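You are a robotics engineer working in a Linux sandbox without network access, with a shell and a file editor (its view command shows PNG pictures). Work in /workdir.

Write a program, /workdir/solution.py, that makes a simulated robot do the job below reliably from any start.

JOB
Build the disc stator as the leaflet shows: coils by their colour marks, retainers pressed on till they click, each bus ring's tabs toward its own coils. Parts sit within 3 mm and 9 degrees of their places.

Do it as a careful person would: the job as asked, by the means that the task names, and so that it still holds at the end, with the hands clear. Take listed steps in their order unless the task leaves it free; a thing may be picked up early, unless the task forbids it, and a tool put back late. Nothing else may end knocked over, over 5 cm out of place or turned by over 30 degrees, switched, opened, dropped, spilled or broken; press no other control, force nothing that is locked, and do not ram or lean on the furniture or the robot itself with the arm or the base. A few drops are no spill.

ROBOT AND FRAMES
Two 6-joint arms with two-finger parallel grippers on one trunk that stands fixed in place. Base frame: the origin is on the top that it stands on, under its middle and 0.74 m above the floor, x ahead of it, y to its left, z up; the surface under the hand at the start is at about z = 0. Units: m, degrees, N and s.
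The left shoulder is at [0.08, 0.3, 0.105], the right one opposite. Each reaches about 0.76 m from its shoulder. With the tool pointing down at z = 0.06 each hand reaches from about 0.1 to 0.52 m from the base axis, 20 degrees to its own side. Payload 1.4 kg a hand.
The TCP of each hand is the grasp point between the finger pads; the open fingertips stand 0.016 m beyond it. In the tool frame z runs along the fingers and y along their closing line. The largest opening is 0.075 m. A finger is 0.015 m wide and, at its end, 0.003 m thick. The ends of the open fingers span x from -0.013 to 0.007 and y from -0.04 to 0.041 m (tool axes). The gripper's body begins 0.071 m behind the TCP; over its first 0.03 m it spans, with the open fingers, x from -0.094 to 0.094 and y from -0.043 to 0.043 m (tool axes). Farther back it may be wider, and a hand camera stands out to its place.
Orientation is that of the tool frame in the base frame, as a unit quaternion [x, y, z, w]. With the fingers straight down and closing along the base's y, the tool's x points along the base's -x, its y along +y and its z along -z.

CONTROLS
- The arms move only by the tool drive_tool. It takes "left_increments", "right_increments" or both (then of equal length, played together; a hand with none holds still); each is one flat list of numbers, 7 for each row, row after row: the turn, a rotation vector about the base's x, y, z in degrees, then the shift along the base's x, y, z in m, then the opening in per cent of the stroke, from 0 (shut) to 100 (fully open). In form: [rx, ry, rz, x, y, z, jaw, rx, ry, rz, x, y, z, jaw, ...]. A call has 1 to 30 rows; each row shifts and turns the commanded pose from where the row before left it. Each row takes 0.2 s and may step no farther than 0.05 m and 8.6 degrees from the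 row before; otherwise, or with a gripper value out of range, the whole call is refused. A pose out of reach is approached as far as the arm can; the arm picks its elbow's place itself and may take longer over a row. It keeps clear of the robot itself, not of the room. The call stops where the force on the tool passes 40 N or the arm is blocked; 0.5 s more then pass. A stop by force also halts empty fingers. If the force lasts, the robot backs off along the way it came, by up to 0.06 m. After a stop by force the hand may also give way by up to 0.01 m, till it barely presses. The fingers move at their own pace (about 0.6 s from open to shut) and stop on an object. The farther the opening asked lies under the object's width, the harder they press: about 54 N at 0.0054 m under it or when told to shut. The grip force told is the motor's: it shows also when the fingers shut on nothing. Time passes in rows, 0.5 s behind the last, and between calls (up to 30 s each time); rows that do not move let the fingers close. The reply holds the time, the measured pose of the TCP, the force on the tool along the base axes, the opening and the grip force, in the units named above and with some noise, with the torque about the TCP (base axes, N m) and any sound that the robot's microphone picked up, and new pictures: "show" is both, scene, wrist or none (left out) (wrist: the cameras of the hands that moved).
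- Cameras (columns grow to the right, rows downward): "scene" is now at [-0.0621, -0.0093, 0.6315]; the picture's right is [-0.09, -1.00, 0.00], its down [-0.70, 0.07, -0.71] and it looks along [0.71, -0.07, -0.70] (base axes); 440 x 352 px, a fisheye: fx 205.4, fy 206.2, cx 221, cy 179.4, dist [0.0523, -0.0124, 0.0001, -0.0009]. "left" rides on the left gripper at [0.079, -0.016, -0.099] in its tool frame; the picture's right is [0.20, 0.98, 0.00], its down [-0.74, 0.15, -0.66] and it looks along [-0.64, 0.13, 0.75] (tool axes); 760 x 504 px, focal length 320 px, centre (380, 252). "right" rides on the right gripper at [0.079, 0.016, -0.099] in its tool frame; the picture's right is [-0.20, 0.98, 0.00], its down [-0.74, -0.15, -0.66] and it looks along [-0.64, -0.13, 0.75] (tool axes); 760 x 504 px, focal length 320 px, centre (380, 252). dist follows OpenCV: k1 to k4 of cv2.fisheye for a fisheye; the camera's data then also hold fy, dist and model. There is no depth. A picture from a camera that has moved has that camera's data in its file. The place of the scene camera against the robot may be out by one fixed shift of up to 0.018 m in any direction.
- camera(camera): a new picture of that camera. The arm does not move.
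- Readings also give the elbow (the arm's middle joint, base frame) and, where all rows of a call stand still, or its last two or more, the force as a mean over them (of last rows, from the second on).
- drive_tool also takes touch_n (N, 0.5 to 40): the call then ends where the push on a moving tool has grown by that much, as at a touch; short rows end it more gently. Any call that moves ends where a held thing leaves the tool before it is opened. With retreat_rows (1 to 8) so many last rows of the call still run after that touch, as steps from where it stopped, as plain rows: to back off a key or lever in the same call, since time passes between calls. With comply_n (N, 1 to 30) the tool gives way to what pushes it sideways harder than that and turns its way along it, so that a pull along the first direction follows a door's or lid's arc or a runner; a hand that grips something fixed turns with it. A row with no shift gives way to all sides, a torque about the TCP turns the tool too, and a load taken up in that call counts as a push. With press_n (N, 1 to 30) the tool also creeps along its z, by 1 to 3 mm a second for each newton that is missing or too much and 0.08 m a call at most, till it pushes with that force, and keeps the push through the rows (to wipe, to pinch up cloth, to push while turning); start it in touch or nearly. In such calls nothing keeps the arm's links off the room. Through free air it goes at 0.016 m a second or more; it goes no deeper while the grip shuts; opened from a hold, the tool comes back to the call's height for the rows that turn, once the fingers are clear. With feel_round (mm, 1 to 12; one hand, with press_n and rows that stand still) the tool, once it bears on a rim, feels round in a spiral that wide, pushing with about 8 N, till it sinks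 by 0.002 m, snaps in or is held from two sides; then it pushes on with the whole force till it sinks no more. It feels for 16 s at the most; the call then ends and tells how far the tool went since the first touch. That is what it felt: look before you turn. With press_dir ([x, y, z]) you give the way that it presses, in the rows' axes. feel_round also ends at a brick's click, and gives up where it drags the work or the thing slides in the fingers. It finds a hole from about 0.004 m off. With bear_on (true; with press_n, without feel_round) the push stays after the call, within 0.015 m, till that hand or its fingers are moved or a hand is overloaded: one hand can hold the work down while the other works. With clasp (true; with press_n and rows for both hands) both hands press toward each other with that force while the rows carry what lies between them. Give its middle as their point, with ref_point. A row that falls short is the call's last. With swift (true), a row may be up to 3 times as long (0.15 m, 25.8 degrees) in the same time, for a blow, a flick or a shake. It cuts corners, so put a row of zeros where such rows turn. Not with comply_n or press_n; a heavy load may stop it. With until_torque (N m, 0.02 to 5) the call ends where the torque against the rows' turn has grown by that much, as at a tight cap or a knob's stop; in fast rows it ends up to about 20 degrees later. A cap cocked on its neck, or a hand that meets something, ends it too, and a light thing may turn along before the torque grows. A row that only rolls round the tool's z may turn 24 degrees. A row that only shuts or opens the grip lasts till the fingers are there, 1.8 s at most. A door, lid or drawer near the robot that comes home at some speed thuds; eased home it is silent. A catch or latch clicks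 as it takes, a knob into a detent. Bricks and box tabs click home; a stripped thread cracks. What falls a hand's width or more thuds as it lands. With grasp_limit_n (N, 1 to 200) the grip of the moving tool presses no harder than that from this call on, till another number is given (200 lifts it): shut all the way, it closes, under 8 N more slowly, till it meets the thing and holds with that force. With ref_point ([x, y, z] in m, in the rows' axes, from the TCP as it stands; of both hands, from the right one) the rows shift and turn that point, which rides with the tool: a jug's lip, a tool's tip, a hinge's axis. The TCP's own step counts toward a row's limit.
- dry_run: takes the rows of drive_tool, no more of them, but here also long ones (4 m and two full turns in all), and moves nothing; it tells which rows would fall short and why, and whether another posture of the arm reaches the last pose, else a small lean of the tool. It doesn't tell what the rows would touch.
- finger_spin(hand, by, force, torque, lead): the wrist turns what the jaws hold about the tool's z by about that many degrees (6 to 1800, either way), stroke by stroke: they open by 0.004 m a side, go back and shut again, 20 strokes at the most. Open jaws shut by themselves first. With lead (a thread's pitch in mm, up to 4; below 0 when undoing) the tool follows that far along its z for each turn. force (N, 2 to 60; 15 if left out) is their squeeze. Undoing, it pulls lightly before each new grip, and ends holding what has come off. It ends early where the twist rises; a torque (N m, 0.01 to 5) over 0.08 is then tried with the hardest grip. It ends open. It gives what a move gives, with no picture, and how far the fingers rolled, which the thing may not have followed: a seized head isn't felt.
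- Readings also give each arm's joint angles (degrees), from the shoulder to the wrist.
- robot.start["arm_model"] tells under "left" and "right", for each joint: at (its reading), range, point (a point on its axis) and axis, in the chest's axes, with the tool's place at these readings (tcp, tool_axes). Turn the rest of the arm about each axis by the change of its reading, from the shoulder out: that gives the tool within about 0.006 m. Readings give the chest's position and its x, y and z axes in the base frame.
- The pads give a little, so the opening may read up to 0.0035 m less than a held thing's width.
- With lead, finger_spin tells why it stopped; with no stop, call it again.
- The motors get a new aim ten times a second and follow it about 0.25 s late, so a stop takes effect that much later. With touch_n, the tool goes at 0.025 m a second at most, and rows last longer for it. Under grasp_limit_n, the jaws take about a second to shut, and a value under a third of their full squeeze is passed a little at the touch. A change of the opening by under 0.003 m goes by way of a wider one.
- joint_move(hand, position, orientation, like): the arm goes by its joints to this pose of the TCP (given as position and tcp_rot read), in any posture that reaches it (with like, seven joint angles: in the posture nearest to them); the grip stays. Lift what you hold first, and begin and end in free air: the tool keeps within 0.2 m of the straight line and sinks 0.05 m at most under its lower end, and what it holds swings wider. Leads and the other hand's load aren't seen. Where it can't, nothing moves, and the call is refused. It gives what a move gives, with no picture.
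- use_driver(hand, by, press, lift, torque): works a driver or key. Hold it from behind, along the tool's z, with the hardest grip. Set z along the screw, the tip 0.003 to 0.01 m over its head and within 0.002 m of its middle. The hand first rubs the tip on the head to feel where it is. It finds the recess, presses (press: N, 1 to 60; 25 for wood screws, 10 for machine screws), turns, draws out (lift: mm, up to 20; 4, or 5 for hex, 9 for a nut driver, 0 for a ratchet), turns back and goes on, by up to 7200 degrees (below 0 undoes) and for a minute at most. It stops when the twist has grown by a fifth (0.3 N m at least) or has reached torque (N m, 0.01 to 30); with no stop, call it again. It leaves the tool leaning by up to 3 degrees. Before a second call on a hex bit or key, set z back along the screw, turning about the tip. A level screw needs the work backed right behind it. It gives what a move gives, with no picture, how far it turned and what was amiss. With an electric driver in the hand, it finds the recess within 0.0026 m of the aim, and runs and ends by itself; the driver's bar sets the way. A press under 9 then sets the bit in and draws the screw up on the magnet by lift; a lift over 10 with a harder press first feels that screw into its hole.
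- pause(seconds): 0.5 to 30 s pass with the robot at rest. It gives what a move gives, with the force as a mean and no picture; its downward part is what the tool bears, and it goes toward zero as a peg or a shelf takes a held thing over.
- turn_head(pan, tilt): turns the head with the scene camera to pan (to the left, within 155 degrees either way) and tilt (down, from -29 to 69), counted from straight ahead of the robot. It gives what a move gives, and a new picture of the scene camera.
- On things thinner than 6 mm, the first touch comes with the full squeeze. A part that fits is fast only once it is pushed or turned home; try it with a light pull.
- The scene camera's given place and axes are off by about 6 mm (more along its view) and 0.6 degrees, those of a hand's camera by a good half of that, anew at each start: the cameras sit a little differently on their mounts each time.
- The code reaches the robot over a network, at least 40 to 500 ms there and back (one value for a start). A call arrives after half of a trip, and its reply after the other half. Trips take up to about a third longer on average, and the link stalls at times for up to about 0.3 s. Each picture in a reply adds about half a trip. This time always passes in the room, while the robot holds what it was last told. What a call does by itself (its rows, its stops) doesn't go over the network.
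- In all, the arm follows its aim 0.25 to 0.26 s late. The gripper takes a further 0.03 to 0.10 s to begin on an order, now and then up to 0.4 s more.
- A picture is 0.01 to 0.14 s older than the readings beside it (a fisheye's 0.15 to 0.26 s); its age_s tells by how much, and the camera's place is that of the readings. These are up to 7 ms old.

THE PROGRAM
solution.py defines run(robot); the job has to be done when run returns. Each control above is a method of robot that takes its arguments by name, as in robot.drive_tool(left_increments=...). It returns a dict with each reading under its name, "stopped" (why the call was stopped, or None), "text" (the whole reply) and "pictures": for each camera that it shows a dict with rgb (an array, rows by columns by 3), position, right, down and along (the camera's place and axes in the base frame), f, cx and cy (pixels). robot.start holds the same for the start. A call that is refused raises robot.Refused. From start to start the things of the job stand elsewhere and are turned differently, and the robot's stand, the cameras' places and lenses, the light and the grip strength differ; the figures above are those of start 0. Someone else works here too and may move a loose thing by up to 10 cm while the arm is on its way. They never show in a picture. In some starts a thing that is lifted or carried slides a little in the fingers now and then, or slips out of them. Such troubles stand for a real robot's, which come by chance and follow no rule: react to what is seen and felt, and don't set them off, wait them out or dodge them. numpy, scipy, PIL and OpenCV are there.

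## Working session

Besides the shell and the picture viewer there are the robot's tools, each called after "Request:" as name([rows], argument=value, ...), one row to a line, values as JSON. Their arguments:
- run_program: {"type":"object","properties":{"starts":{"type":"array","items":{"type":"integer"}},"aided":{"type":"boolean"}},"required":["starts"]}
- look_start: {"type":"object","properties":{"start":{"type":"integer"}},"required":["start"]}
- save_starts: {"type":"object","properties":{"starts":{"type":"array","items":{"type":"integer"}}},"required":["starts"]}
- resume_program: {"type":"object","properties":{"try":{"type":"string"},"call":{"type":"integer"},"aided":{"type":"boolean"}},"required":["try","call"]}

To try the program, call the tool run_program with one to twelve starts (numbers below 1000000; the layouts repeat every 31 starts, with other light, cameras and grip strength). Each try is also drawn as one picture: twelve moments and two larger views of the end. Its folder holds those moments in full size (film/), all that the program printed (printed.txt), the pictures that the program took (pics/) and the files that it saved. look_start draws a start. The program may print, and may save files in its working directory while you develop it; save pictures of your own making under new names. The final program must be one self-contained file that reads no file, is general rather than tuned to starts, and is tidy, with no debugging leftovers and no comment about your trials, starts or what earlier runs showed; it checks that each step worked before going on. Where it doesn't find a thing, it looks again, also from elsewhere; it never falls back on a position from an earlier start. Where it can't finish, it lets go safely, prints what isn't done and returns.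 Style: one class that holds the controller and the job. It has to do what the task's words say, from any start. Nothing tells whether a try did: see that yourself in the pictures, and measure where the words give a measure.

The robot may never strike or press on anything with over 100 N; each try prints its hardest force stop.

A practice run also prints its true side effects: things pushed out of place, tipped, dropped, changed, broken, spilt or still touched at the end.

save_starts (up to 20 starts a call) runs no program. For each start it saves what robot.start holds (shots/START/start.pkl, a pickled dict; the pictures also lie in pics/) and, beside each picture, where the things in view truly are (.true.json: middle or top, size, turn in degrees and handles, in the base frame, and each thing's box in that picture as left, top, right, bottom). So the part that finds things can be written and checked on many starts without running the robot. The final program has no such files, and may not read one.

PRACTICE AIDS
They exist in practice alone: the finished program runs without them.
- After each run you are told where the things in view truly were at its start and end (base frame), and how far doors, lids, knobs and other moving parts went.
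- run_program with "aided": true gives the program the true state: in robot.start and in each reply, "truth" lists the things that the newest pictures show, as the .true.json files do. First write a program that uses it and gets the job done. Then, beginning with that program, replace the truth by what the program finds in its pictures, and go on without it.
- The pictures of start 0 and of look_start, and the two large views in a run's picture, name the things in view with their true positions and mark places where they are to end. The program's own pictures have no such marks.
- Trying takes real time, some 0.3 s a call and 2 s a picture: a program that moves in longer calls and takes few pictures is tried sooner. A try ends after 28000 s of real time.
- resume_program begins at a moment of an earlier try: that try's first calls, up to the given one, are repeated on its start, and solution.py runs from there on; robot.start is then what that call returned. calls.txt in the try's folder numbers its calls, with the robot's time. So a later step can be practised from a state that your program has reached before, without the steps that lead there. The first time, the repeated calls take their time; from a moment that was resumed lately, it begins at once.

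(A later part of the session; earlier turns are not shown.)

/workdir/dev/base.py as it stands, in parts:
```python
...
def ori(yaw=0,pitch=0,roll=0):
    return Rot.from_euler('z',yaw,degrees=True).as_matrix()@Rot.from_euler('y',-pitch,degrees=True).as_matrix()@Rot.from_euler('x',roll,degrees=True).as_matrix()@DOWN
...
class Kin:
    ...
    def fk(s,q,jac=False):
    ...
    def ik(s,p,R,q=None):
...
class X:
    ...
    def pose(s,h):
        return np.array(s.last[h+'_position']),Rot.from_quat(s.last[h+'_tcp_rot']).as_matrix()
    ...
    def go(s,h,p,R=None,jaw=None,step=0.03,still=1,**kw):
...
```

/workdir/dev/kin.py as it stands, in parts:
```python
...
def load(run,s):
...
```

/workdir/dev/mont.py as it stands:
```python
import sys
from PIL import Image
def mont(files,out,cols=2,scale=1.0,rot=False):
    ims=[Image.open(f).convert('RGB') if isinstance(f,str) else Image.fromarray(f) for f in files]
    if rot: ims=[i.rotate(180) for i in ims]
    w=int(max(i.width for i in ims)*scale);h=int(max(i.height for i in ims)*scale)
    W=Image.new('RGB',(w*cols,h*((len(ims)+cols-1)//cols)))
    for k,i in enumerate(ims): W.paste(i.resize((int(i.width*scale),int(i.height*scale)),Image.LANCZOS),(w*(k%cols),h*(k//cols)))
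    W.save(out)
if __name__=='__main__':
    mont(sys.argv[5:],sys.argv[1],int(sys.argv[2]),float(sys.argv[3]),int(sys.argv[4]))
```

View /workdir/start0/pics/000_scene.png

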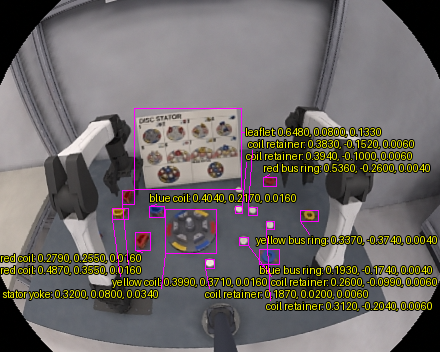

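View /workdir/start0/pics/000_left.png

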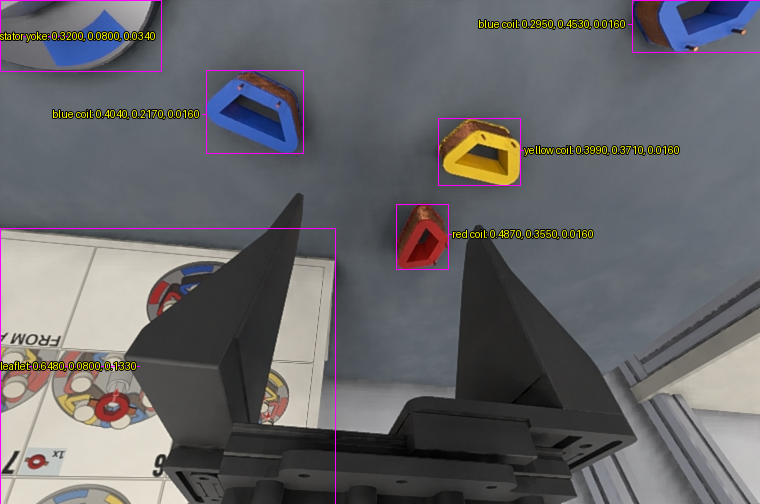

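```bash
cd /workdir; cat dev/lay.py; cat dev/kin.py dev/kin2.py; cat solution.py | tail -25; ls runs/008_start1 runs/008_start1/pics | head -30; ls shots/0 shots/0/pics; python3 -c "
import json;print(json.dumps(json.load(open('shots/0/pics/000_scene.true.json')))[:1500])"
```

```text
import json,glob,pickle,numpy as np
from PIL import Image
for s in range(31):
    try: d=pickle.load(open(f'shots/{s}/start.pkl','rb'))
    except Exception as e: continue
    th={}
    for c in ['scene','left','right']:
        for t in json.load(open(f'shots/{s}/pics/000_{c}.true.json'))['things']:
            th[(t['name'],tuple(t['centre']))]=t
    print('start',s,d['head pan, tilt'],d['pictures']['scene']['position'],d['pictures']['scene']['f'],d['pictures']['left']['f'],d['pictures']['right']['f'],d['left_position'],d['right_position'], len(th))
    print('   ',' | '.join(f"{k[0]} {k[1][0]:.3f},{k[1][1]:.3f} {t['yaw']:.0f}"+(f" T{t['tilt']}" if t['tilt'] else '') for k,t in sorted(th.items())).replace('coil retainer','ret').replace('bus ring','R').replace(' coil','C'))
ims=[Image.open(f'shots/{s}/pics/000_scene.png') for s in range(12)]
W=Image.new('RGB',(440*4,352*3))
for i,im in enumerate(ims): W.paste(im,(440*(i%4),352*(i//4)))
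W.save('view/a.png')
from ba import *
from base import Kin
import glob
def load(run,s):
    st=pickle.load(open(f'../shots/{s}/start.pkl','rb')); L=pickle.load(open(f'../runs/{run}/log.pkl','rb'))
    K={h:Kin(st,h) for h in('left','right')}; out=[]; X={}; W=flat(0.32,0.08,0,-90); Y=yoke(D)
    for h in K:
        v=view(st['pictures'][h]); m=fingers(D,st[h+'_grip_width'],NOM[h][1,3]); r=fit(v,m,shiftfit(v,m,inverse(NOM[h]),[]),prior=[0.005]*3+[0.004]*3); X[h]=r.pose
        print(h,r.share,offset(inverse(r.pose)@inverse(NOM[h]))*1000)
    for l in L:
        if l['tag'] not in('big','small','yoke'): continue
        h=l['cam']; v=view(l['pictures'][h]); o=[(fingers(D,0.075,0),X[h])]; Tt=vis0.toolT(l,h)
        M=X[h]@inverse(Tt)@W
        r=fit(v,Y,shiftfit(v,Y,M,o,40),o,(14,12,8,5,3,2,2),[0.03]*3+[0.2]*3)
        qr=np.radians(np.array(l[h+'_joint angles'])[[0,1,3,4,5,6]])
        out.append(NS(h=h,tag=l['tag'],M=r.pose,info=r.info,share=r.share,qr=qr,q=K[h].ik(Tt[:3,3],Tt[:3,:3],qr)[0],qc=K[h].ik(*l['cmd'],qr)[0],T=Tt,C=vis0.camT(l['pictures'][h]),cmd=l['cmd']))
    return NS(K=K,obs=out,X=X)
if __name__=='__main__':
    R={s:load(run,s) for run,s in(('005_start0',0),('008_start1',1),('008_start5',5))}
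    pickle.dump(R,open('kin.pkl','wb'))
    for o in R[1].obs[8:50]:
        T=flat(0.32,0.08,0,-90)@inverse(o.M)@R[1].X[o.h]; qt=R[1].K[o.h].ik(T[:3,3],T[:3,:3],o.q)[0]
        print(o.h[0],o.tag[0],'%.2f'%o.share,'cmd',np.degrees(o.qc).round(2),'lag',np.degrees(o.qc-o.q).round(2),'true',np.degrees(qt-o.q).round(2),((T-o.T)[:3,3]*1e3).round(1))
    print(np.std([offset(inverse(o.T)@o.C@inverse(NOM['left'])) for o in R[1].obs if o.h=='left'],0)*1e3,np.mean([offset(inverse(o.T)@o.C@inverse(NOM['left'])) for o in R[1].obs if o.h=='left'],0)*1e3)
from kin import *
R=pickle.load(open('kin.pkl','rb'))
for s in (1,5):
    O=[o for o in R[s].obs if o.h=='left'][11:]
    qc=np.degrees([o.qc for o in O]); q=np.degrees([o.qr for o in O]); 
    for j in range(6):
        push=(qc[1:,j]-q[:-1,j]); lag=(qc-q)[1:,j]; k=np.argsort(push)
        print(s,j,' '.join('%.1f:%.2f'%(push[i],lag[i]) for i in k[::3]))
W=flat(0.32,0.08,0,-90)
for s in R:
  for h in('left','right'):
    O=[o for o in R[s].obs if o.h==h]
    if not O: continue
    K=R[s].K[h]; O=O[:22]
    def res(z):
        out=[]
        for o in O:
            p,Q=K.fk(o.q+z[:6]); X=nudge(z[6:12])@R[s].X[h]
            e=offset(inverse(o.M)@X@inverse(frame(Q,p))@W); out.append(e*[1e3,1e3,1e3,200,200,200])
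        return np.r_[np.ravel(out),z[:6]/0.04,z[6:9]/0.003,z[9:]/0.006]
    r=least_squares(res,np.zeros(12),x_scale=0.01); e=r.fun[:-12].reshape(-1,6)
    print(s,h,len(O),'dq',np.degrees(r.x[:6]).round(2),'mount',(r.x[6:9]*1e3).round(2),np.degrees(r.x[9:]).round(2),'rms',np.sqrt((e**2).mean(0)).round(2))
            if k not in d: d[k]=v
        d['tag']=tag; d['cam']=cam; d['cmd']=s.cmd.get(cam)
        s.log.append(d)
        return r
    def gs(s,h,p,R=None,tag='',**kw):
        if s.go(h,p,R,**kw): s.snap(h,tag)
    def save(s):
        pickle.dump(s.log,open('log.pkl','wb'))
def run(robot):
    x=X(robot); rng=np.random.default_rng(1)
    Y=np.array([0.32,0.08,0])
    def at(c,yaw,d,z,pitch=0,roll=0):
        return np.r_[c[0]+d*np.cos(np.radians(yaw)),c[1]+d*np.sin(np.radians(yaw)),z],ori(yaw,pitch,roll)
    for yaw,d,z,pi,ro in [(0,0,.1,0,0),(0,-0.12,0.08,0,0),(-40,-0.2,0.1,10,0),(-40,0.05,0.1,-10,0),(-80,-0.15,0.1,15,0),(-100,0.0,0.1,0,15),(-130,-0.08,0.1,0,-10),(-60,-0.08,0.16,20,0),(0,-0.05,0.1,0,10),(50,-0.06,0.1,0,0),(30,0.04,0.1,0,0),(-30,-0.04,0.1,0,0)]:
        x.gs('left',*at(Y,yaw,d,z,pi,ro),'big')
    p0,R0=at(Y,-30,-0.02,0.095)
    p=p0.copy();R=R0.copy()
    for k in range(50):
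        s=[0.001,0.002,0.004,0.008][k//4%4]
        p=p+rng.normal(0,s,3)*[1,1,0.5]-0.3*(p-p0); R=rotv(rng.normal(0,s*2,3)-0.3*Rot.from_matrix(R@R0.T).as_rotvec())@R
        x.gs('left',p,R,'small',still=1 if k%2 else 0)
    x.go('left',[0.3,0.35,0.12],ori(0))
    for yaw,d,z,pi,ro in [(50,-0.2,.1,0,0),(55,-0.12,0.08,0,0),(90,-0.15,0.1,10,0),(20,-0.12,0.1,5,0),(0,-0.15,0.1,5,0),(55,-0.02,0.09,15,0),(100,-0.06,0.09,0,0),(70,-0.3,0.08,10,0)]:
        x.gs('right',*at(Y,yaw,d,z,pi,ro),'big')
    x.save()
runs/008_start1:
calls.txt
film
film.png
log.pkl
pics
printed.txt
solution.py

runs/008_start1/pics:
000_left.json
000_left.png
000_right.json
000_right.png
000_scene.json
000_scene.png
002_left.json
002_left.png
004_left.json
004_left.png
007_left.json
007_left.png
009_left.json
009_left.png
012_left.json
012_left.png
014_left.json
014_left.png
017_left.json
017_left.png
shots/0:
pics
start.pkl

shots/0/pics:
000_left.json
000_left.png
000_left.true.json
000_right.json
000_right.png
000_right.true.json
000_scene.json
000_scene.png
000_scene.true.json
{"time_s": 0.0, "things": [{"name": "red coil", "centre": [0.279, 0.255, 0.016], "size": [0.033, 0.057, 0.031], "yaw": -112.0, "tilt": 0, "foot_top_z": [0.0, 0.031], "box": [135, 232, 150, 250]}, {"name": "blue coil", "centre": [0.295, 0.453, 0.016], "size": [0.033, 0.057, 0.031], "yaw": -147.0, "tilt": 0, "foot_top_z": [0.0, 0.031]}, {"name": "blue coil", "centre": [0.404, 0.217, 0.016], "size": [0.033, 0.057, 0.031], "yaw": -14.0, "tilt": 0, "foot_top_z": [0.0, 0.031], "box": [149, 206, 164, 217]}, {"name": "red coil", "centre": [0.487, 0.355, 0.016], "size": [0.033, 0.057, 0.031], "yaw": -97.0, "tilt": 0, "foot_top_z": [0.0, 0.031], "box": [122, 190, 134, 204]}, {"name": "yellow coil", "centre": [0.399, 0.371, 0.016], "size":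 [0.033, 0.057, 0.031], "yaw": -2.0, "tilt": 0, "foot_top_z": [0.0, 0.031], "box": [112, 208, 128, 219]}, {"name": "red bus ring", "centre": [0.536, -0.26, 0.004], "size": [0.066, 0.044, 0.008], "yaw": 101.0, "tilt": 0, "foot_top_z": [0.0, 0.008], "box": [263, 177, 276, 186]}, {"name": "yellow bus ring", "centre": [0.337, -0.374, 0.004], "size": [0.066, 0.044, 0.008], "yaw": 71.0, "tilt": 0, "foot_top_z": [0.0, 0.008], "box": [300, 210, 318, 221]}, {"name": "blue bus ring", "centre": [0.193, -0.174, 0.004], "size": [0.066, 0.044, 0.008], "yaw": -128.0, "tilt": 0, "foot_top_z": [0.0, 0.008], "box": [259, 249, 279, 264]}, {"name": "coil retainer", "centre": [0.187, 0.02, 0.006], "size": [0.028, 0.028, 0.012], "yaw": 146.0, "tilt": 0, "foot_top_z": [0.0, 
```

```bash
cd /workdir; python3 - <<'E'
import json,pickle,numpy as np
import cv2
W=[]
for s in range(31):
    th={}
    for c in ['scene','left','right']:
        for t in json.load(open(f'shots/{s}/pics/000_{c}.true.json'))['things']:
            th[(t['name'],tuple(t['centre']))]=t
    im=np.full((300,330,3),60,np.uint8)
    P=lambda x,y:(int(200-y*270),int(270-x*350*270/350))
    for h in(0.3,-0.3):
        cv2.circle(im,P(0.06,h),int(0.49*270),(100,100,100),1); cv2.circle(im,P(0.06,h),8,(200,200,200),1)
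    for (n,c),t in th.items():
        col=(0,0,255) if 'red' in n else (0,255,255) if 'yellow' in n else (255,100,0) if 'blue' in n else (255,255,255)
        if 'yoke' in n: cv2.circle(im,P(*c[:2]),int(0.09*270),(180,180,180),1)
        elif 'retainer' in n: cv2.circle(im,P(*c[:2]),4,col,-1)
        elif 'ring' in n: cv2.circle(im,P(*c[:2]),6,col,2)
        else:
            a=np.radians(t['yaw']); R=np.array([[np.cos(a),-np.sin(a)],[np.sin(a),np.cos(a)]])
            q=np.array([[-1,-1],[1,-1],[1,1],[-1,1]])*np.array(t['size'][:2])/2@R.T+c[:2]
            cv2.polylines(im,[np.array([P(*p) for p in q])],True,col,1)
    cv2.putText(im,str(s)+' n=%d'%len(th),(5,15),0,0.5,(255,255,255))
    W.append(im)
W+= [W[0]*0]*4
cv2.imwrite('view/a.png',np.vstack([np.hstack(W[i*6:i*6+6]) for i in range(5)])[:,:,:])
st=pickle.load(open('shots/0/start.pkl','rb'))
print(st['arm_model']['left']); print(st.keys()); print({k:v for k,v in st['pictures']['scene'].items() if k!='rgb'})
print([t for t in json.load(open(f'shots/0/pics/000_scene.true.json'))['things'] if t['name'] in('leaflet','stator yoke')])
E
```

```text
{'at': [0.24, 24.89, 0.0, 72.25, 82.63, 89.74, 0.52], 'range': [[-148.0, 173.0], [-88.0, 118.0], [0.0, 0.0], [2.0, 175.0], [-88.0, 88.0], [2.0, 178.0], [-118.0, 118.0]], 'point': [[0.06, 0.3, -0.0409], [0.08, 0.2999, 0.0], [0.08, 0.2999, 0.0], [0.1911, 0.2994, 0.2395], [0.4417, 0.2984, 0.2686], [0.4815, 0.2982, 0.1948], [0.4421, 0.2982, 0.1593]], 'axis': [[0.0, 0.0, -1.0], [0.0043, 1.0, 0.0], [0.0, 0.0, 0.0], [0.0043, 1.0, 0.0], [0.0043, 1.0, 0.0], [1.0, -0.0043, 0.0042], [-0.0042, 0.0046, 1.0]], 'slides': [False, False, False, False, False, False, False], 'tcp': [0.3987, 0.2974, 0.0282], 'tool_axes': [[-1.0, -0.0048, -0.0041], [-0.0048, 1.0, -0.0046], [0.0042, -0.0046, -1.0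]]}
dict_keys(['stopped', 'text', 'time', 'left_position', 'left_tcp_rot', 'left_ft_force', 'left_wrist_torque', 'left_grip_width', 'left_grasp_force', 'left_joint angles', 'left_elbow', 'right_position', 'right_tcp_rot', 'right_ft_force', 'right_wrist_torque', 'right_grip_width', 'right_grasp_force', 'right_joint angles', 'right_elbow', 'chest position', 'chest axes', 'head pan, tilt', 'pictures', 'arm_model'])
{'position': array([-0.0621, -0.0093,  0.6315]), 'right': array([-0.0942, -0.9956,  0.    ]), 'down': array([-0.7019,  0.0664, -0.7092]), 'along': array([ 0.706 , -0.0668, -0.705 ]), 'f': 205.4, 'cx': 221.0, 'cy': 179.4, 'fy': 206.2, 'dist': array([ 0.0523, -0.0124,  0.0001, -0.0009]), 'model': 'fisheye', 'age_s': 0.207}
[{'name': 'stator yoke', 'centre': [0.32, 0.08, 0.034], 'size': [0.18, 0.18, 0.067], 'yaw': -90.0, 'tilt': 0, 'foot_top_z': [0.0, 0.067], 'box': [165, 209, 216, 253]}, {'name': 'leaflet', 'centre': [0.648, 0.08, 0.133], 'size': [0.42, 0.193, 0.265], 'yaw': -86.0, 'tilt': 0, 'foot_top_z': [0.0, 0.265], 'box': [134, 108, 241, 189]}]
```

View /workdir/view/a.png

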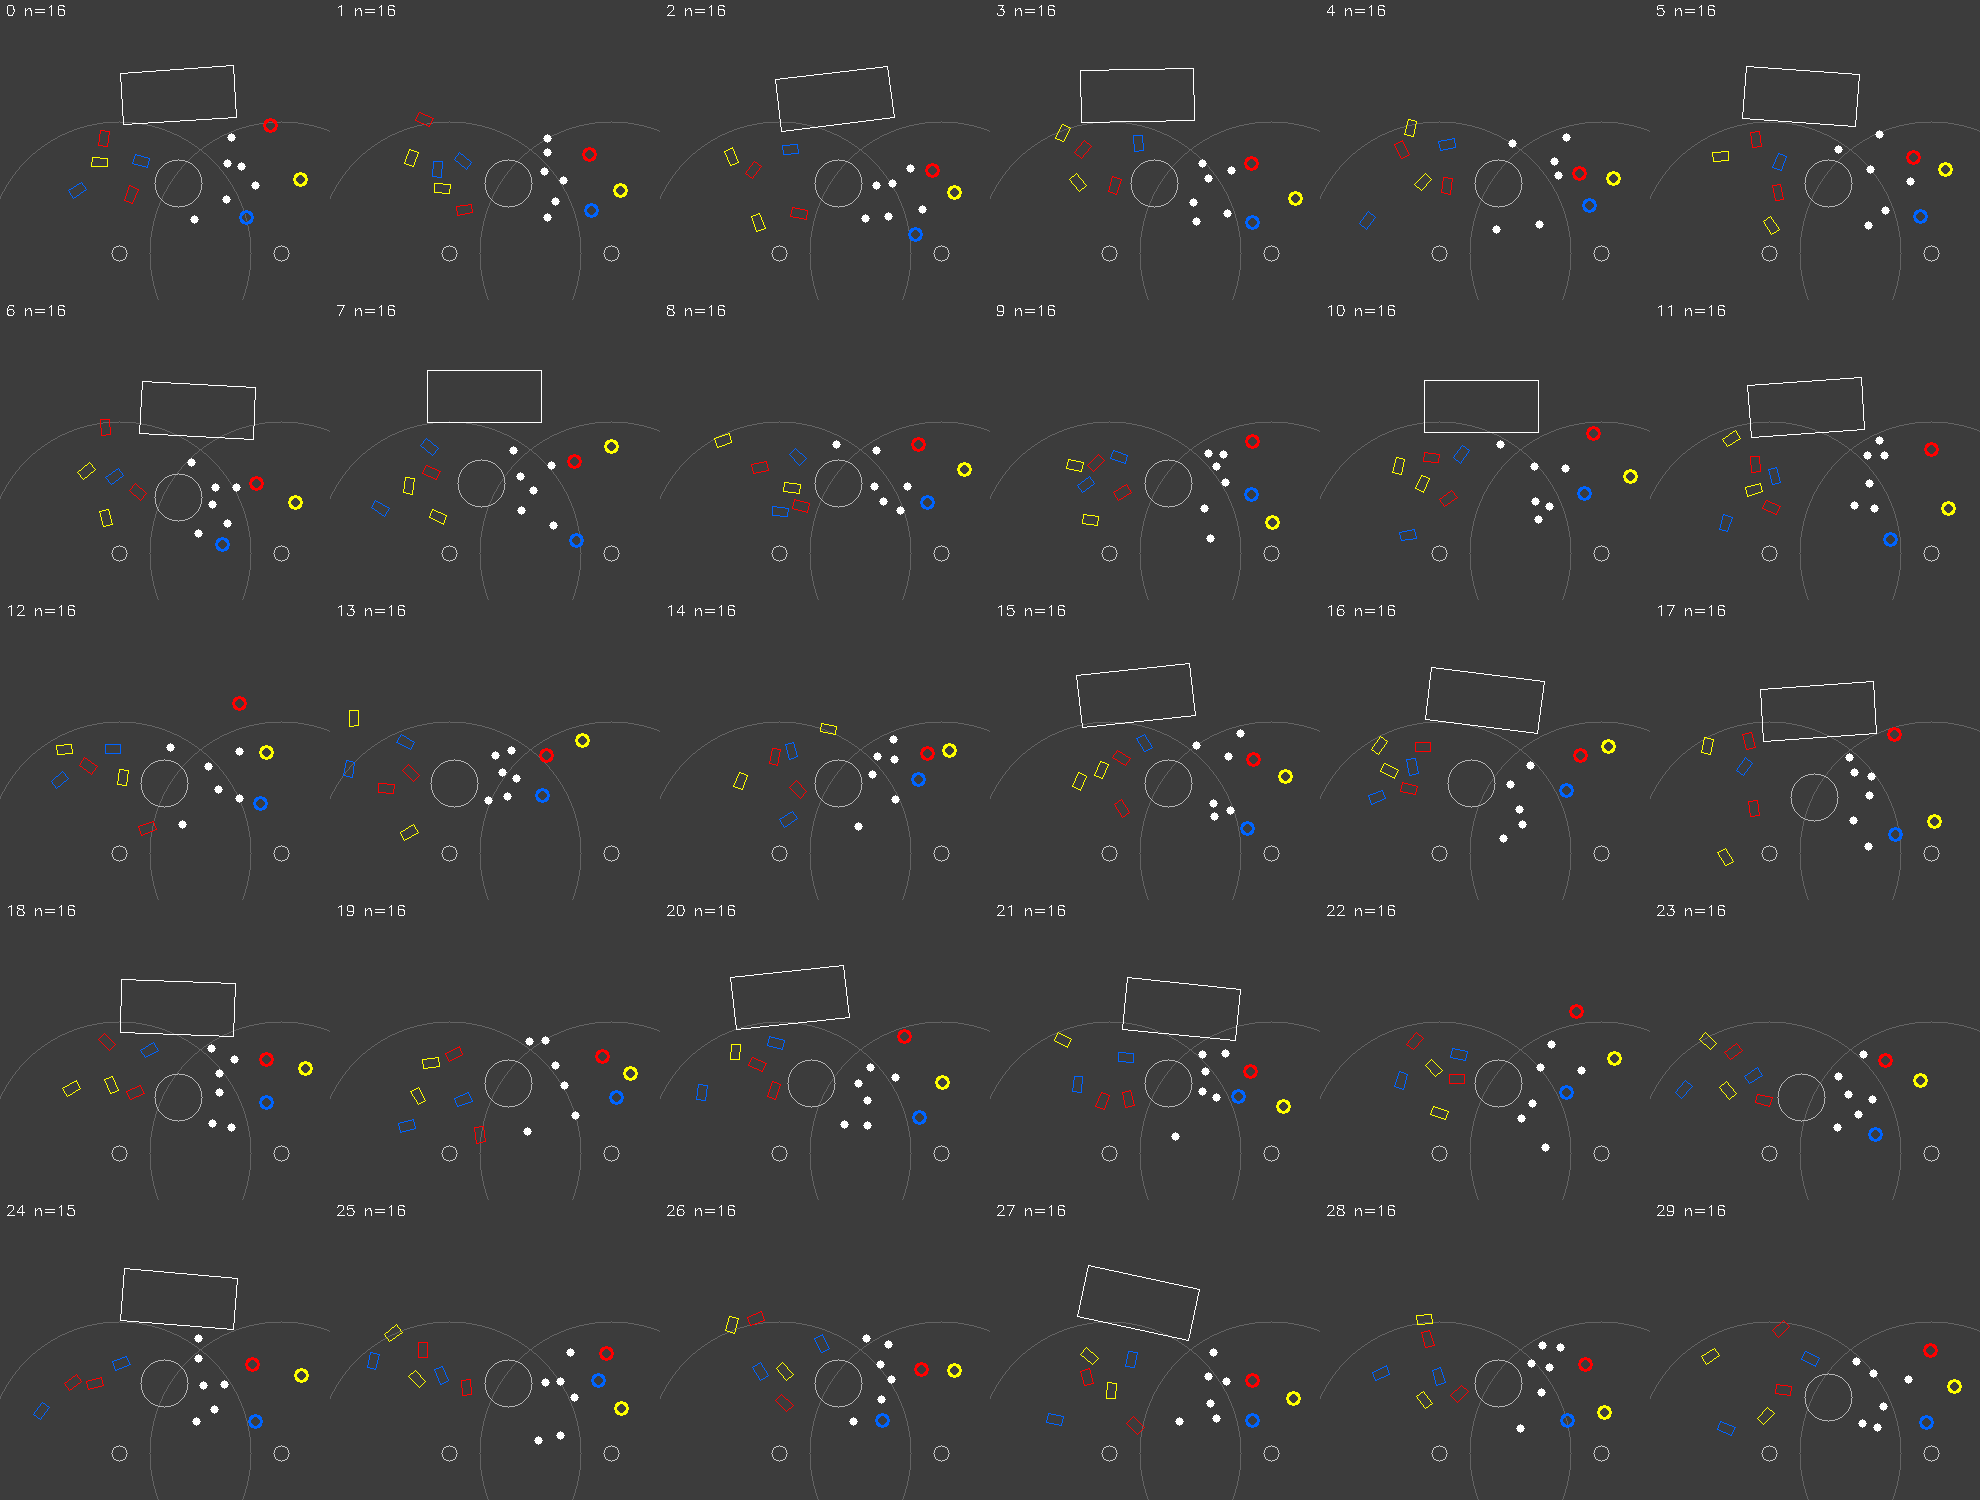

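```bash
cd /workdir/dev; python3 - <<'E'
import pickle
from mont import mont
L=pickle.load(open('../runs/005_start0/log.pkl','rb'))
print([(i,l['tag'],l['cam']) for i,l in enumerate(L)])
pick=[]
for t in('yoke','coil','ring','ret'):
    a=[l for l in L if l['tag']==t]
    pick.append(a[0])
    pick.append(a[-1]) if t in('yoke','ret') else None
mont([l['pictures'][l['cam']]['rgb'] for l in pick],'../view/a.png',2,1.0,True)
E
cat ../runs/008_start1/printed.txt | tail -30; head -20 ../runs/008_start1/calls.txt
```

```text
[(0, 'leaf', 'right'), (1, 'leaf', 'right'), (2, 'leaf', 'right'), (3, 'leaf', 'right'), (4, 'leaf', 'right'), (5, 'leaf', 'left'), (6, 'leaf', 'left'), (7, 'leaf', 'left'), (8, 'leaf', 'left'), (9, 'leaf', 'left'), (10, 'yoke', 'left'), (11, 'yoke', 'left'), (12, 'yoke', 'left'), (13, 'yoke', 'left'), (14, 'yoke', 'left'), (15, 'yoke', 'left'), (16, 'yoke', 'left'), (17, 'yoke', 'left'), (18, 'yoke', 'left'), (19, 'yoke', 'left'), (20, 'yoke', 'left'), (21, 'yoke', 'left'), (22, 'yoke', 'left'), (23, 'yoke', 'left'), (24, 'yoke', 'left'), (25, 'yoke', 'left'), (26, 'yoke', 'left'), (27, 'yoke', 'left'), (28, 'yoke', 'left'), (29, 'yoke', 'left'), (30, 'coil', 'left'), (31, 'coil', 'left'), (32, 'coil', 'left'), (33, 'coil', 'left'), (34, 'coil', 'left'), (35, 'coil', 'left'), (36, 'coil', 'left'), (37, 'coil', 'left'), (38, 'coil', 'left'), (39, 'coil', 'left'), (40, 'ring', 'right'), (41, 'ring', 'right'), (42, 'ring', 'right'), (43, 'ring', 'right'), (44, 'ring', 'right'), (45, 'ring', 'right'), (46, 'ret', 'right'), (47, 'ret', 'right'), (48, 'ret', 'right')]
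SKIP left [0.35830222 0.04786062 0.1       ] 8 9 [40. 39. 59. 89. 90.  0.] -1.2753136688626605
1 2.5 s drive_tool
2 2.8 s camera
3 4.9 s drive_tool
4 5.2 s camera
5 7.7 s drive_tool
6 8.0 s camera
7 10.4 s drive_tool
8 10.7 s camera
9 12.8 s drive_tool
10 13.1 s camera
11 15.3 s drive_tool
12 15.5 s camera
13 18.7 s drive_tool
14 19.0 s camera
15 21.9 s drive_tool
16 22.2 s camera
17 24.8 s drive_tool
18 25.0 s camera
19 27.0 s drive_tool
20 27.3 s camera
```

View /workdir/view/a.png

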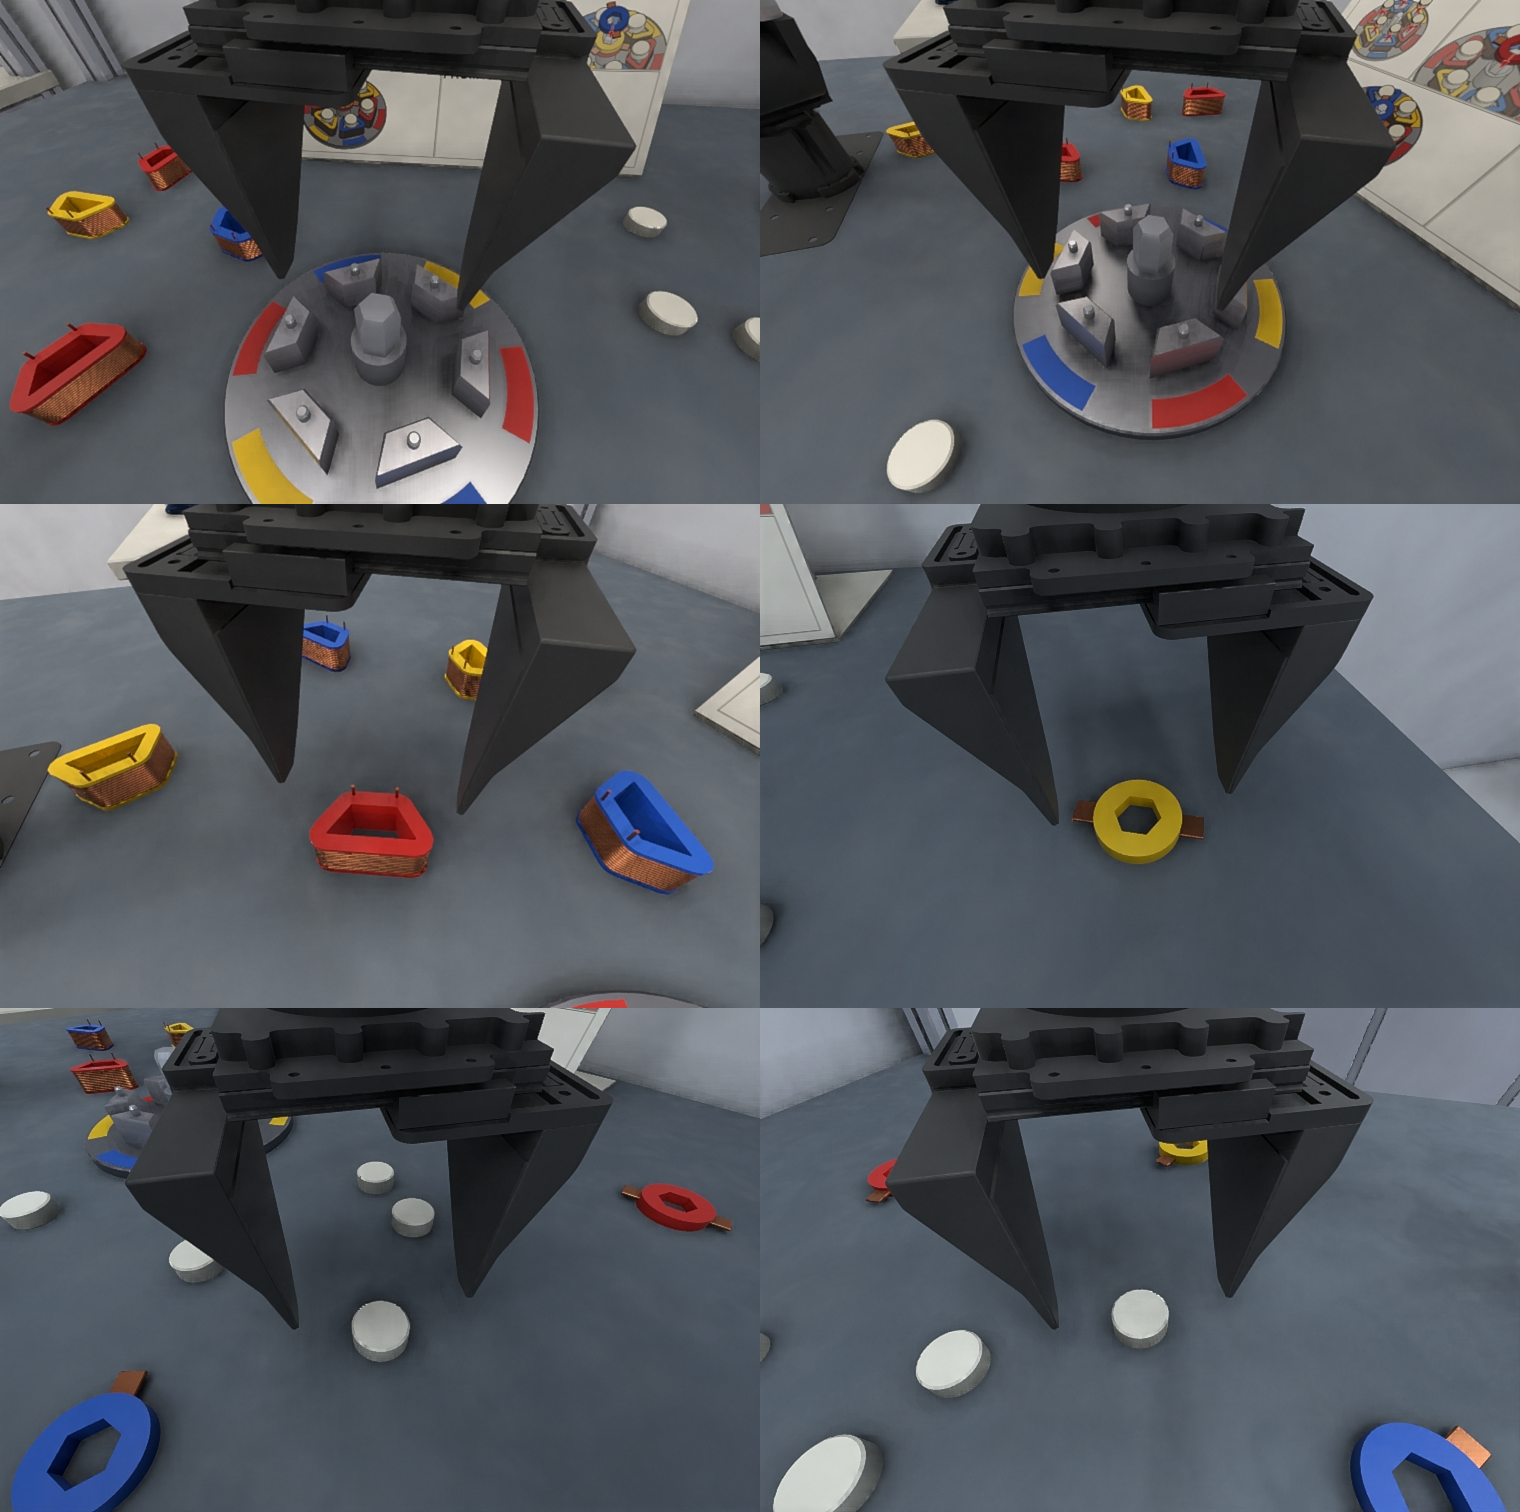

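```bash
cd /workdir/dev; python3 kin2.py; grep -n "" ../runs/008_start5/printed.txt | sed -n '1,14p'
```

```text
1 0 -1.9:-0.06 -0.9:-0.08 -0.4:-0.00 -0.2:-0.04 -0.1:0.05 -0.0:-0.04 -0.0:-0.10 0.0:-0.07 0.1:0.08 0.1:-0.09 0.2:0.18 0.2:-0.08 0.3:-0.07 0.4:0.01 0.6:0.13 0.9:-0.03 1.3:0.04
1 1 -3.5:-0.09 -1.3:-0.53 -1.0:-0.17 -0.8:-0.11 -0.5:0.05 -0.3:-0.05 -0.2:-0.14 -0.2:-0.17 -0.1:-0.13 -0.0:-0.12 0.1:0.12 0.3:-0.05 0.4:-0.03 0.5:0.09 1.0:0.33 1.9:0.16 3.8:0.47
1 2 -4.7:-0.83 -2.3:-0.13 -1.5:-0.27 -1.3:0.19 -1.0:-0.47 -0.6:-0.11 -0.5:-0.29 -0.4:-0.43 -0.2:-0.07 -0.1:-0.09 0.1:0.06 0.2:0.22 0.4:0.13 0.9:-0.16 1.6:-0.18 2.0:-0.10 4.7:-0.48
1 3 -1.5:0.35 -0.7:-0.22 -0.5:0.34 -0.3:0.12 -0.2:-0.23 -0.1:-0.18 -0.0:-0.02 0.1:0.02 0.2:0.13 0.3:0.00 0.4:0.37 0.4:0.33 0.5:0.45 0.6:0.37 0.7:0.01 1.3:0.16 3.0:0.77
1 4 -1.0:-0.23 -0.5:-0.25 -0.5:-0.17 -0.3:-0.23 -0.2:-0.11 -0.1:-0.13 -0.1:-0.16 -0.0:-0.12 0.0:0.01 0.1:0.08 0.1:0.10 0.1:0.15 0.2:0.12 0.3:0.28 0.4:0.40 1.0:0.44 2.4:0.45
1 5 -2.7:-0.36 -1.0:-0.17 -0.7:-0.11 -0.5:-0.26 -0.3:0.01 -0.1:-0.04 -0.0:-0.01 0.1:0.07 0.2:0.15 0.2:0.31 0.3:0.15 0.4:0.30 0.6:0.28 0.9:0.36 0.9:0.33 1.0:0.41 1.3:0.34
5 0 -1.8:-0.04 -0.9:0.03 -0.5:-0.16 -0.2:-0.03 -0.2:0.11 -0.1:0.03 0.0:0.03 0.1:0.08 0.1:-0.06 0.3:0.09 0.3:0.12 0.3:0.04 0.4:0.16 0.5:0.31 0.6:0.15 0.9:-0.02 1.5:0.05
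5 1 -3.9:-0.69 -1.7:-0.45 -1.1:-0.41 -0.9:-0.26 -0.6:-0.29 -0.5:-0.45 -0.4:-0.31 -0.3:-0.20 -0.2:0.07 -0.2:-0.15 0.0:0.03 0.1:0.08 0.2:-0.29 0.4:-0.04 0.9:0.03 1.6:0.16 3.2:-0.33
5 2 -3.8:0.12 -2.2:0.13 -1.2:-0.32 -1.1:-0.19 -0.8:0.03 -0.5:-0.29 -0.3:0.00 -0.2:-0.23 -0.2:0.14 0.0:0.20 0.3:0.15 0.4:-0.03 0.6:0.25 0.8:0.03 1.4:-0.23 2.2:0.00 5.2:0.47
5 3 -1.8:-0.30 -0.9:-0.26 -0.5:0.02 -0.4:-0.10 -0.4:0.05 -0.2:0.13 -0.1:-0.13 -0.1:-0.08 0.1:-0.04 0.1:0.13 0.2:0.31 0.3:0.27 0.4:0.18 0.5:0.16 0.6:-0.04 1.1:0.01 2.3:0.42
5 4 -1.1:-0.33 -0.6:-0.17 -0.5:-0.15 -0.3:-0.18 -0.2:-0.03 -0.2:-0.21 -0.1:-0.10 -0.1:-0.15 -0.0:0.08 0.0:0.00 0.0:0.04 0.2:0.05 0.2:0.18 0.3:0.27 0.4:0.39 1.0:0.24 2.4:0.55
5 5 -2.8:-0.23 -1.1:-0.25 -0.8:-0.33 -0.5:-0.05 -0.3:-0.23 -0.2:-0.08 -0.0:0.17 0.1:-0.02 0.1:-0.00 0.2:0.20 0.3:0.19 0.3:0.33 0.6:0.32 0.8:0.32 1.0:0.56 1.2:0.32 1.5:0.26
0 left 20 dq [ 0.95  0.02 -0.13  0.04  2.39  1.91] mount [-0.21  0.13  1.56] [0.13 0.05 0.11] rms [0.49 0.42 0.34 0.24 0.31 0.4 ]
1 left 22 dq [-0.76  0.15  0.85 -0.3  -0.84  1.47] mount [-0.   -2.43  4.22] [ 0.2  -0.05  0.  ] rms [0.63 0.72 0.41 0.4  0.36 0.5 ]
1 right 8 dq [-0.5   0.03  0.66 -0.16 -1.63  1.04] mount [0.57 0.5  3.99] [0.5  0.06 0.01] rms [0.77 0.9  1.03 0.52 0.58 0.37]
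5 left 22 dq [ 0.85  0.27  0.12 -0.23  2.49 -0.12] mount [ 0.28 -1.89  3.65] [0.16 0.07 0.05] rms [0.61 0.69 0.36 0.4  0.45 0.46]
5 right 8 dq [ 0.31  0.81 -0.49  0.56  1.17 -1.45] mount [-0.01 -0.95  3.14] [0.2  0.15 0.18] rms [0.52 0.35 0.52 0.47 0.51 0.25]
1:SKIP left [0.35830222 0.04786062 0.1       ] 8 9 [40. 39. 59. 89. 90.  0.] -1.3302618177229573
```

```bash
cd /workdir/dev; python3 - <<'E'
from mont import mont
mont([f'../shots/{s}/pics/000_scene.png' for s in (0,4,12,13,17,24)],'../view/a.png',3,1.5)
E
```

```text
(no output)
```

View /workdir/view/a.png

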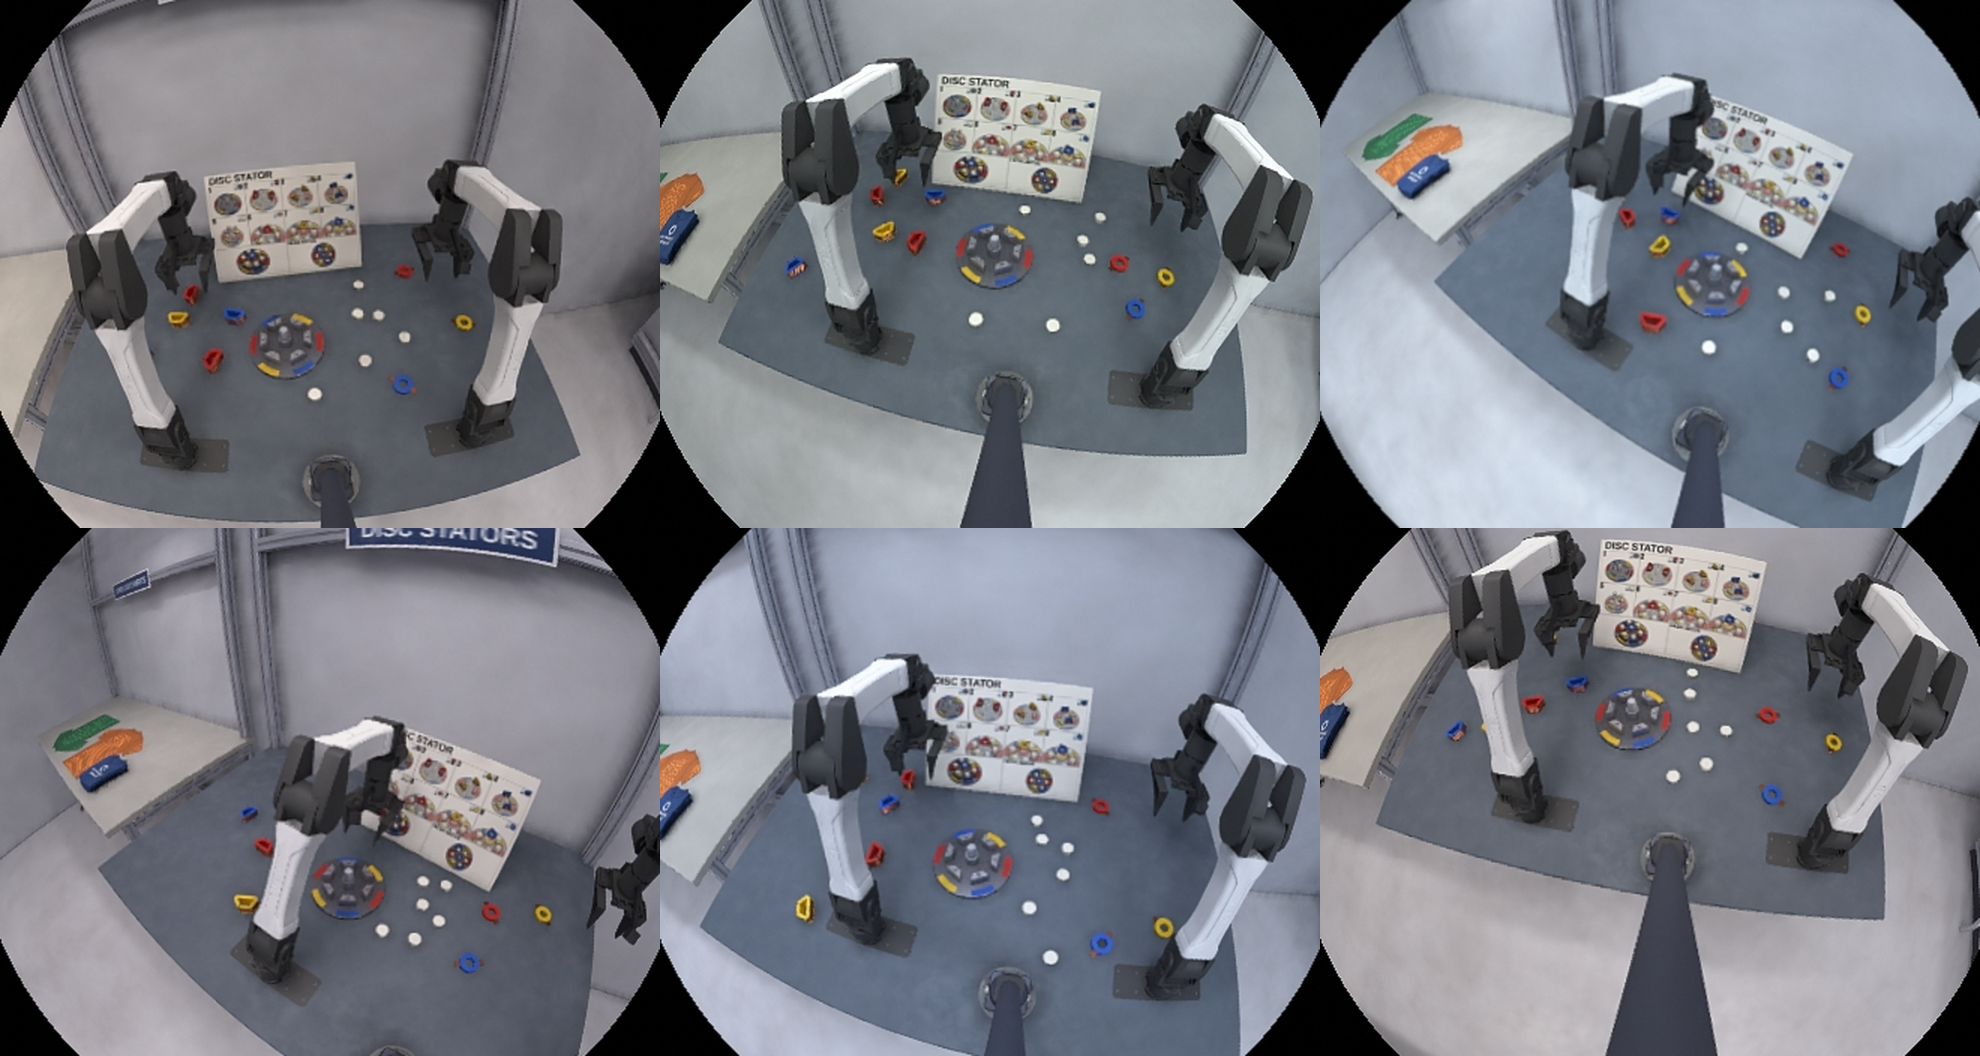

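```bash
cd /workdir; cat dev/base.py > solution.py; cat >> solution.py <<'E'
def run(robot):
    np.set_printoptions(suppress=True,linewidth=200,precision=2)
    x=X(robot); h='left'; K=x.kin[h]; rng=np.random.default_rng(0)
    x.go(h,[0.30,0.12,0.10],ori(-30))
    def Q(): return K.ik(*x.pose(h),x.q(h))[0]
    def to(qs,**kw):
        rows=[]
        for q in qs:
            p,R=K.fk(q); p0,R0=x.cmd[h]
            rows+=list(Rot.from_matrix(R@R0.T).as_rotvec(degrees=True))+list(p-p0)+[0]; x.cmd[h]=[p,R]
        x.last=robot.drive_tool(left_increments=[float(v) for v in rows],**kw)
    qc=K.ik(*x.cmd[h],x.q(h))[0]
    print('creep')
    for i in range(4):
        print(x.last['time'],np.degrees(qc-Q())); x.last=robot.pause(seconds=1.5)
    print('slow steps')
    for sg in ([1,1,1,1,1,1],[1,-1,1,-1,1,-1]):
      for d in (0.15,-0.15,0.15):
        for i in range(8):
            q0=qc; qc=qc+np.radians(d)*np.array(sg); to([q0+(qc-q0)*t for t in(0.5,1)])
            print(d,np.degrees(qc-Q()),x.last['left_ft_force'])
    print('ramps')
    for n,d in((8,2),(8,-2),(8,2),(8,-2),(4,1),(4,-1),(4,1),(4,-1),(2,1),(2,-1),(2,1),(2,-1)):
        q0=qc; qc=qc+np.radians(d)*np.array([1,1,1,1,1,1]); t=np.linspace(0,1,n+1)[1:]; to([q0+(qc-q0)*u for u in t*t*(3-2*t)])
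        a=np.degrees(qc-Q()); x.last=robot.pause(seconds=1); print(n,d,a,np.degrees(qc-Q()))
    x.jaw[h]=0
    x.go(h,[0.17,0.0,0.10],ori(-60))
    x.go(h,[0.13,0.0,0.03],ori(-60))
    for i in range(16):
        x.last=robot.drive_tool(left_increments=[0,0,0,0,0,-0.001,0]*2+[0,0,0,0,0,0,0]); print(0.03-0.002*(i+1),x.last['left_position'],x.last['left_ft_force'],x.last['stopped'])
        if x.last['stopped']: print(x.last['text']); break
    x.last=robot.drive_tool(left_increments=[0,0,0,0,0,0.005,0]*6); print(x.last['left_position'])
    x.last=robot.drive_tool(left_increments=[0,0,0,0,0,-0.004,0]*12,touch_n=5); print(x.last['text'])
    x.last=robot.drive_tool(left_increments=[0,0,0,0,0,0,0]*10,press_n=20); print(x.last['text'])
    x.last=robot.pause(seconds=1); print(x.last['text'])
    x.last=robot.drive_tool(left_increments=[0,0,0,0,0,0.005,0]*6); print(x.last['text'])
E
```

```text
(no output)
```

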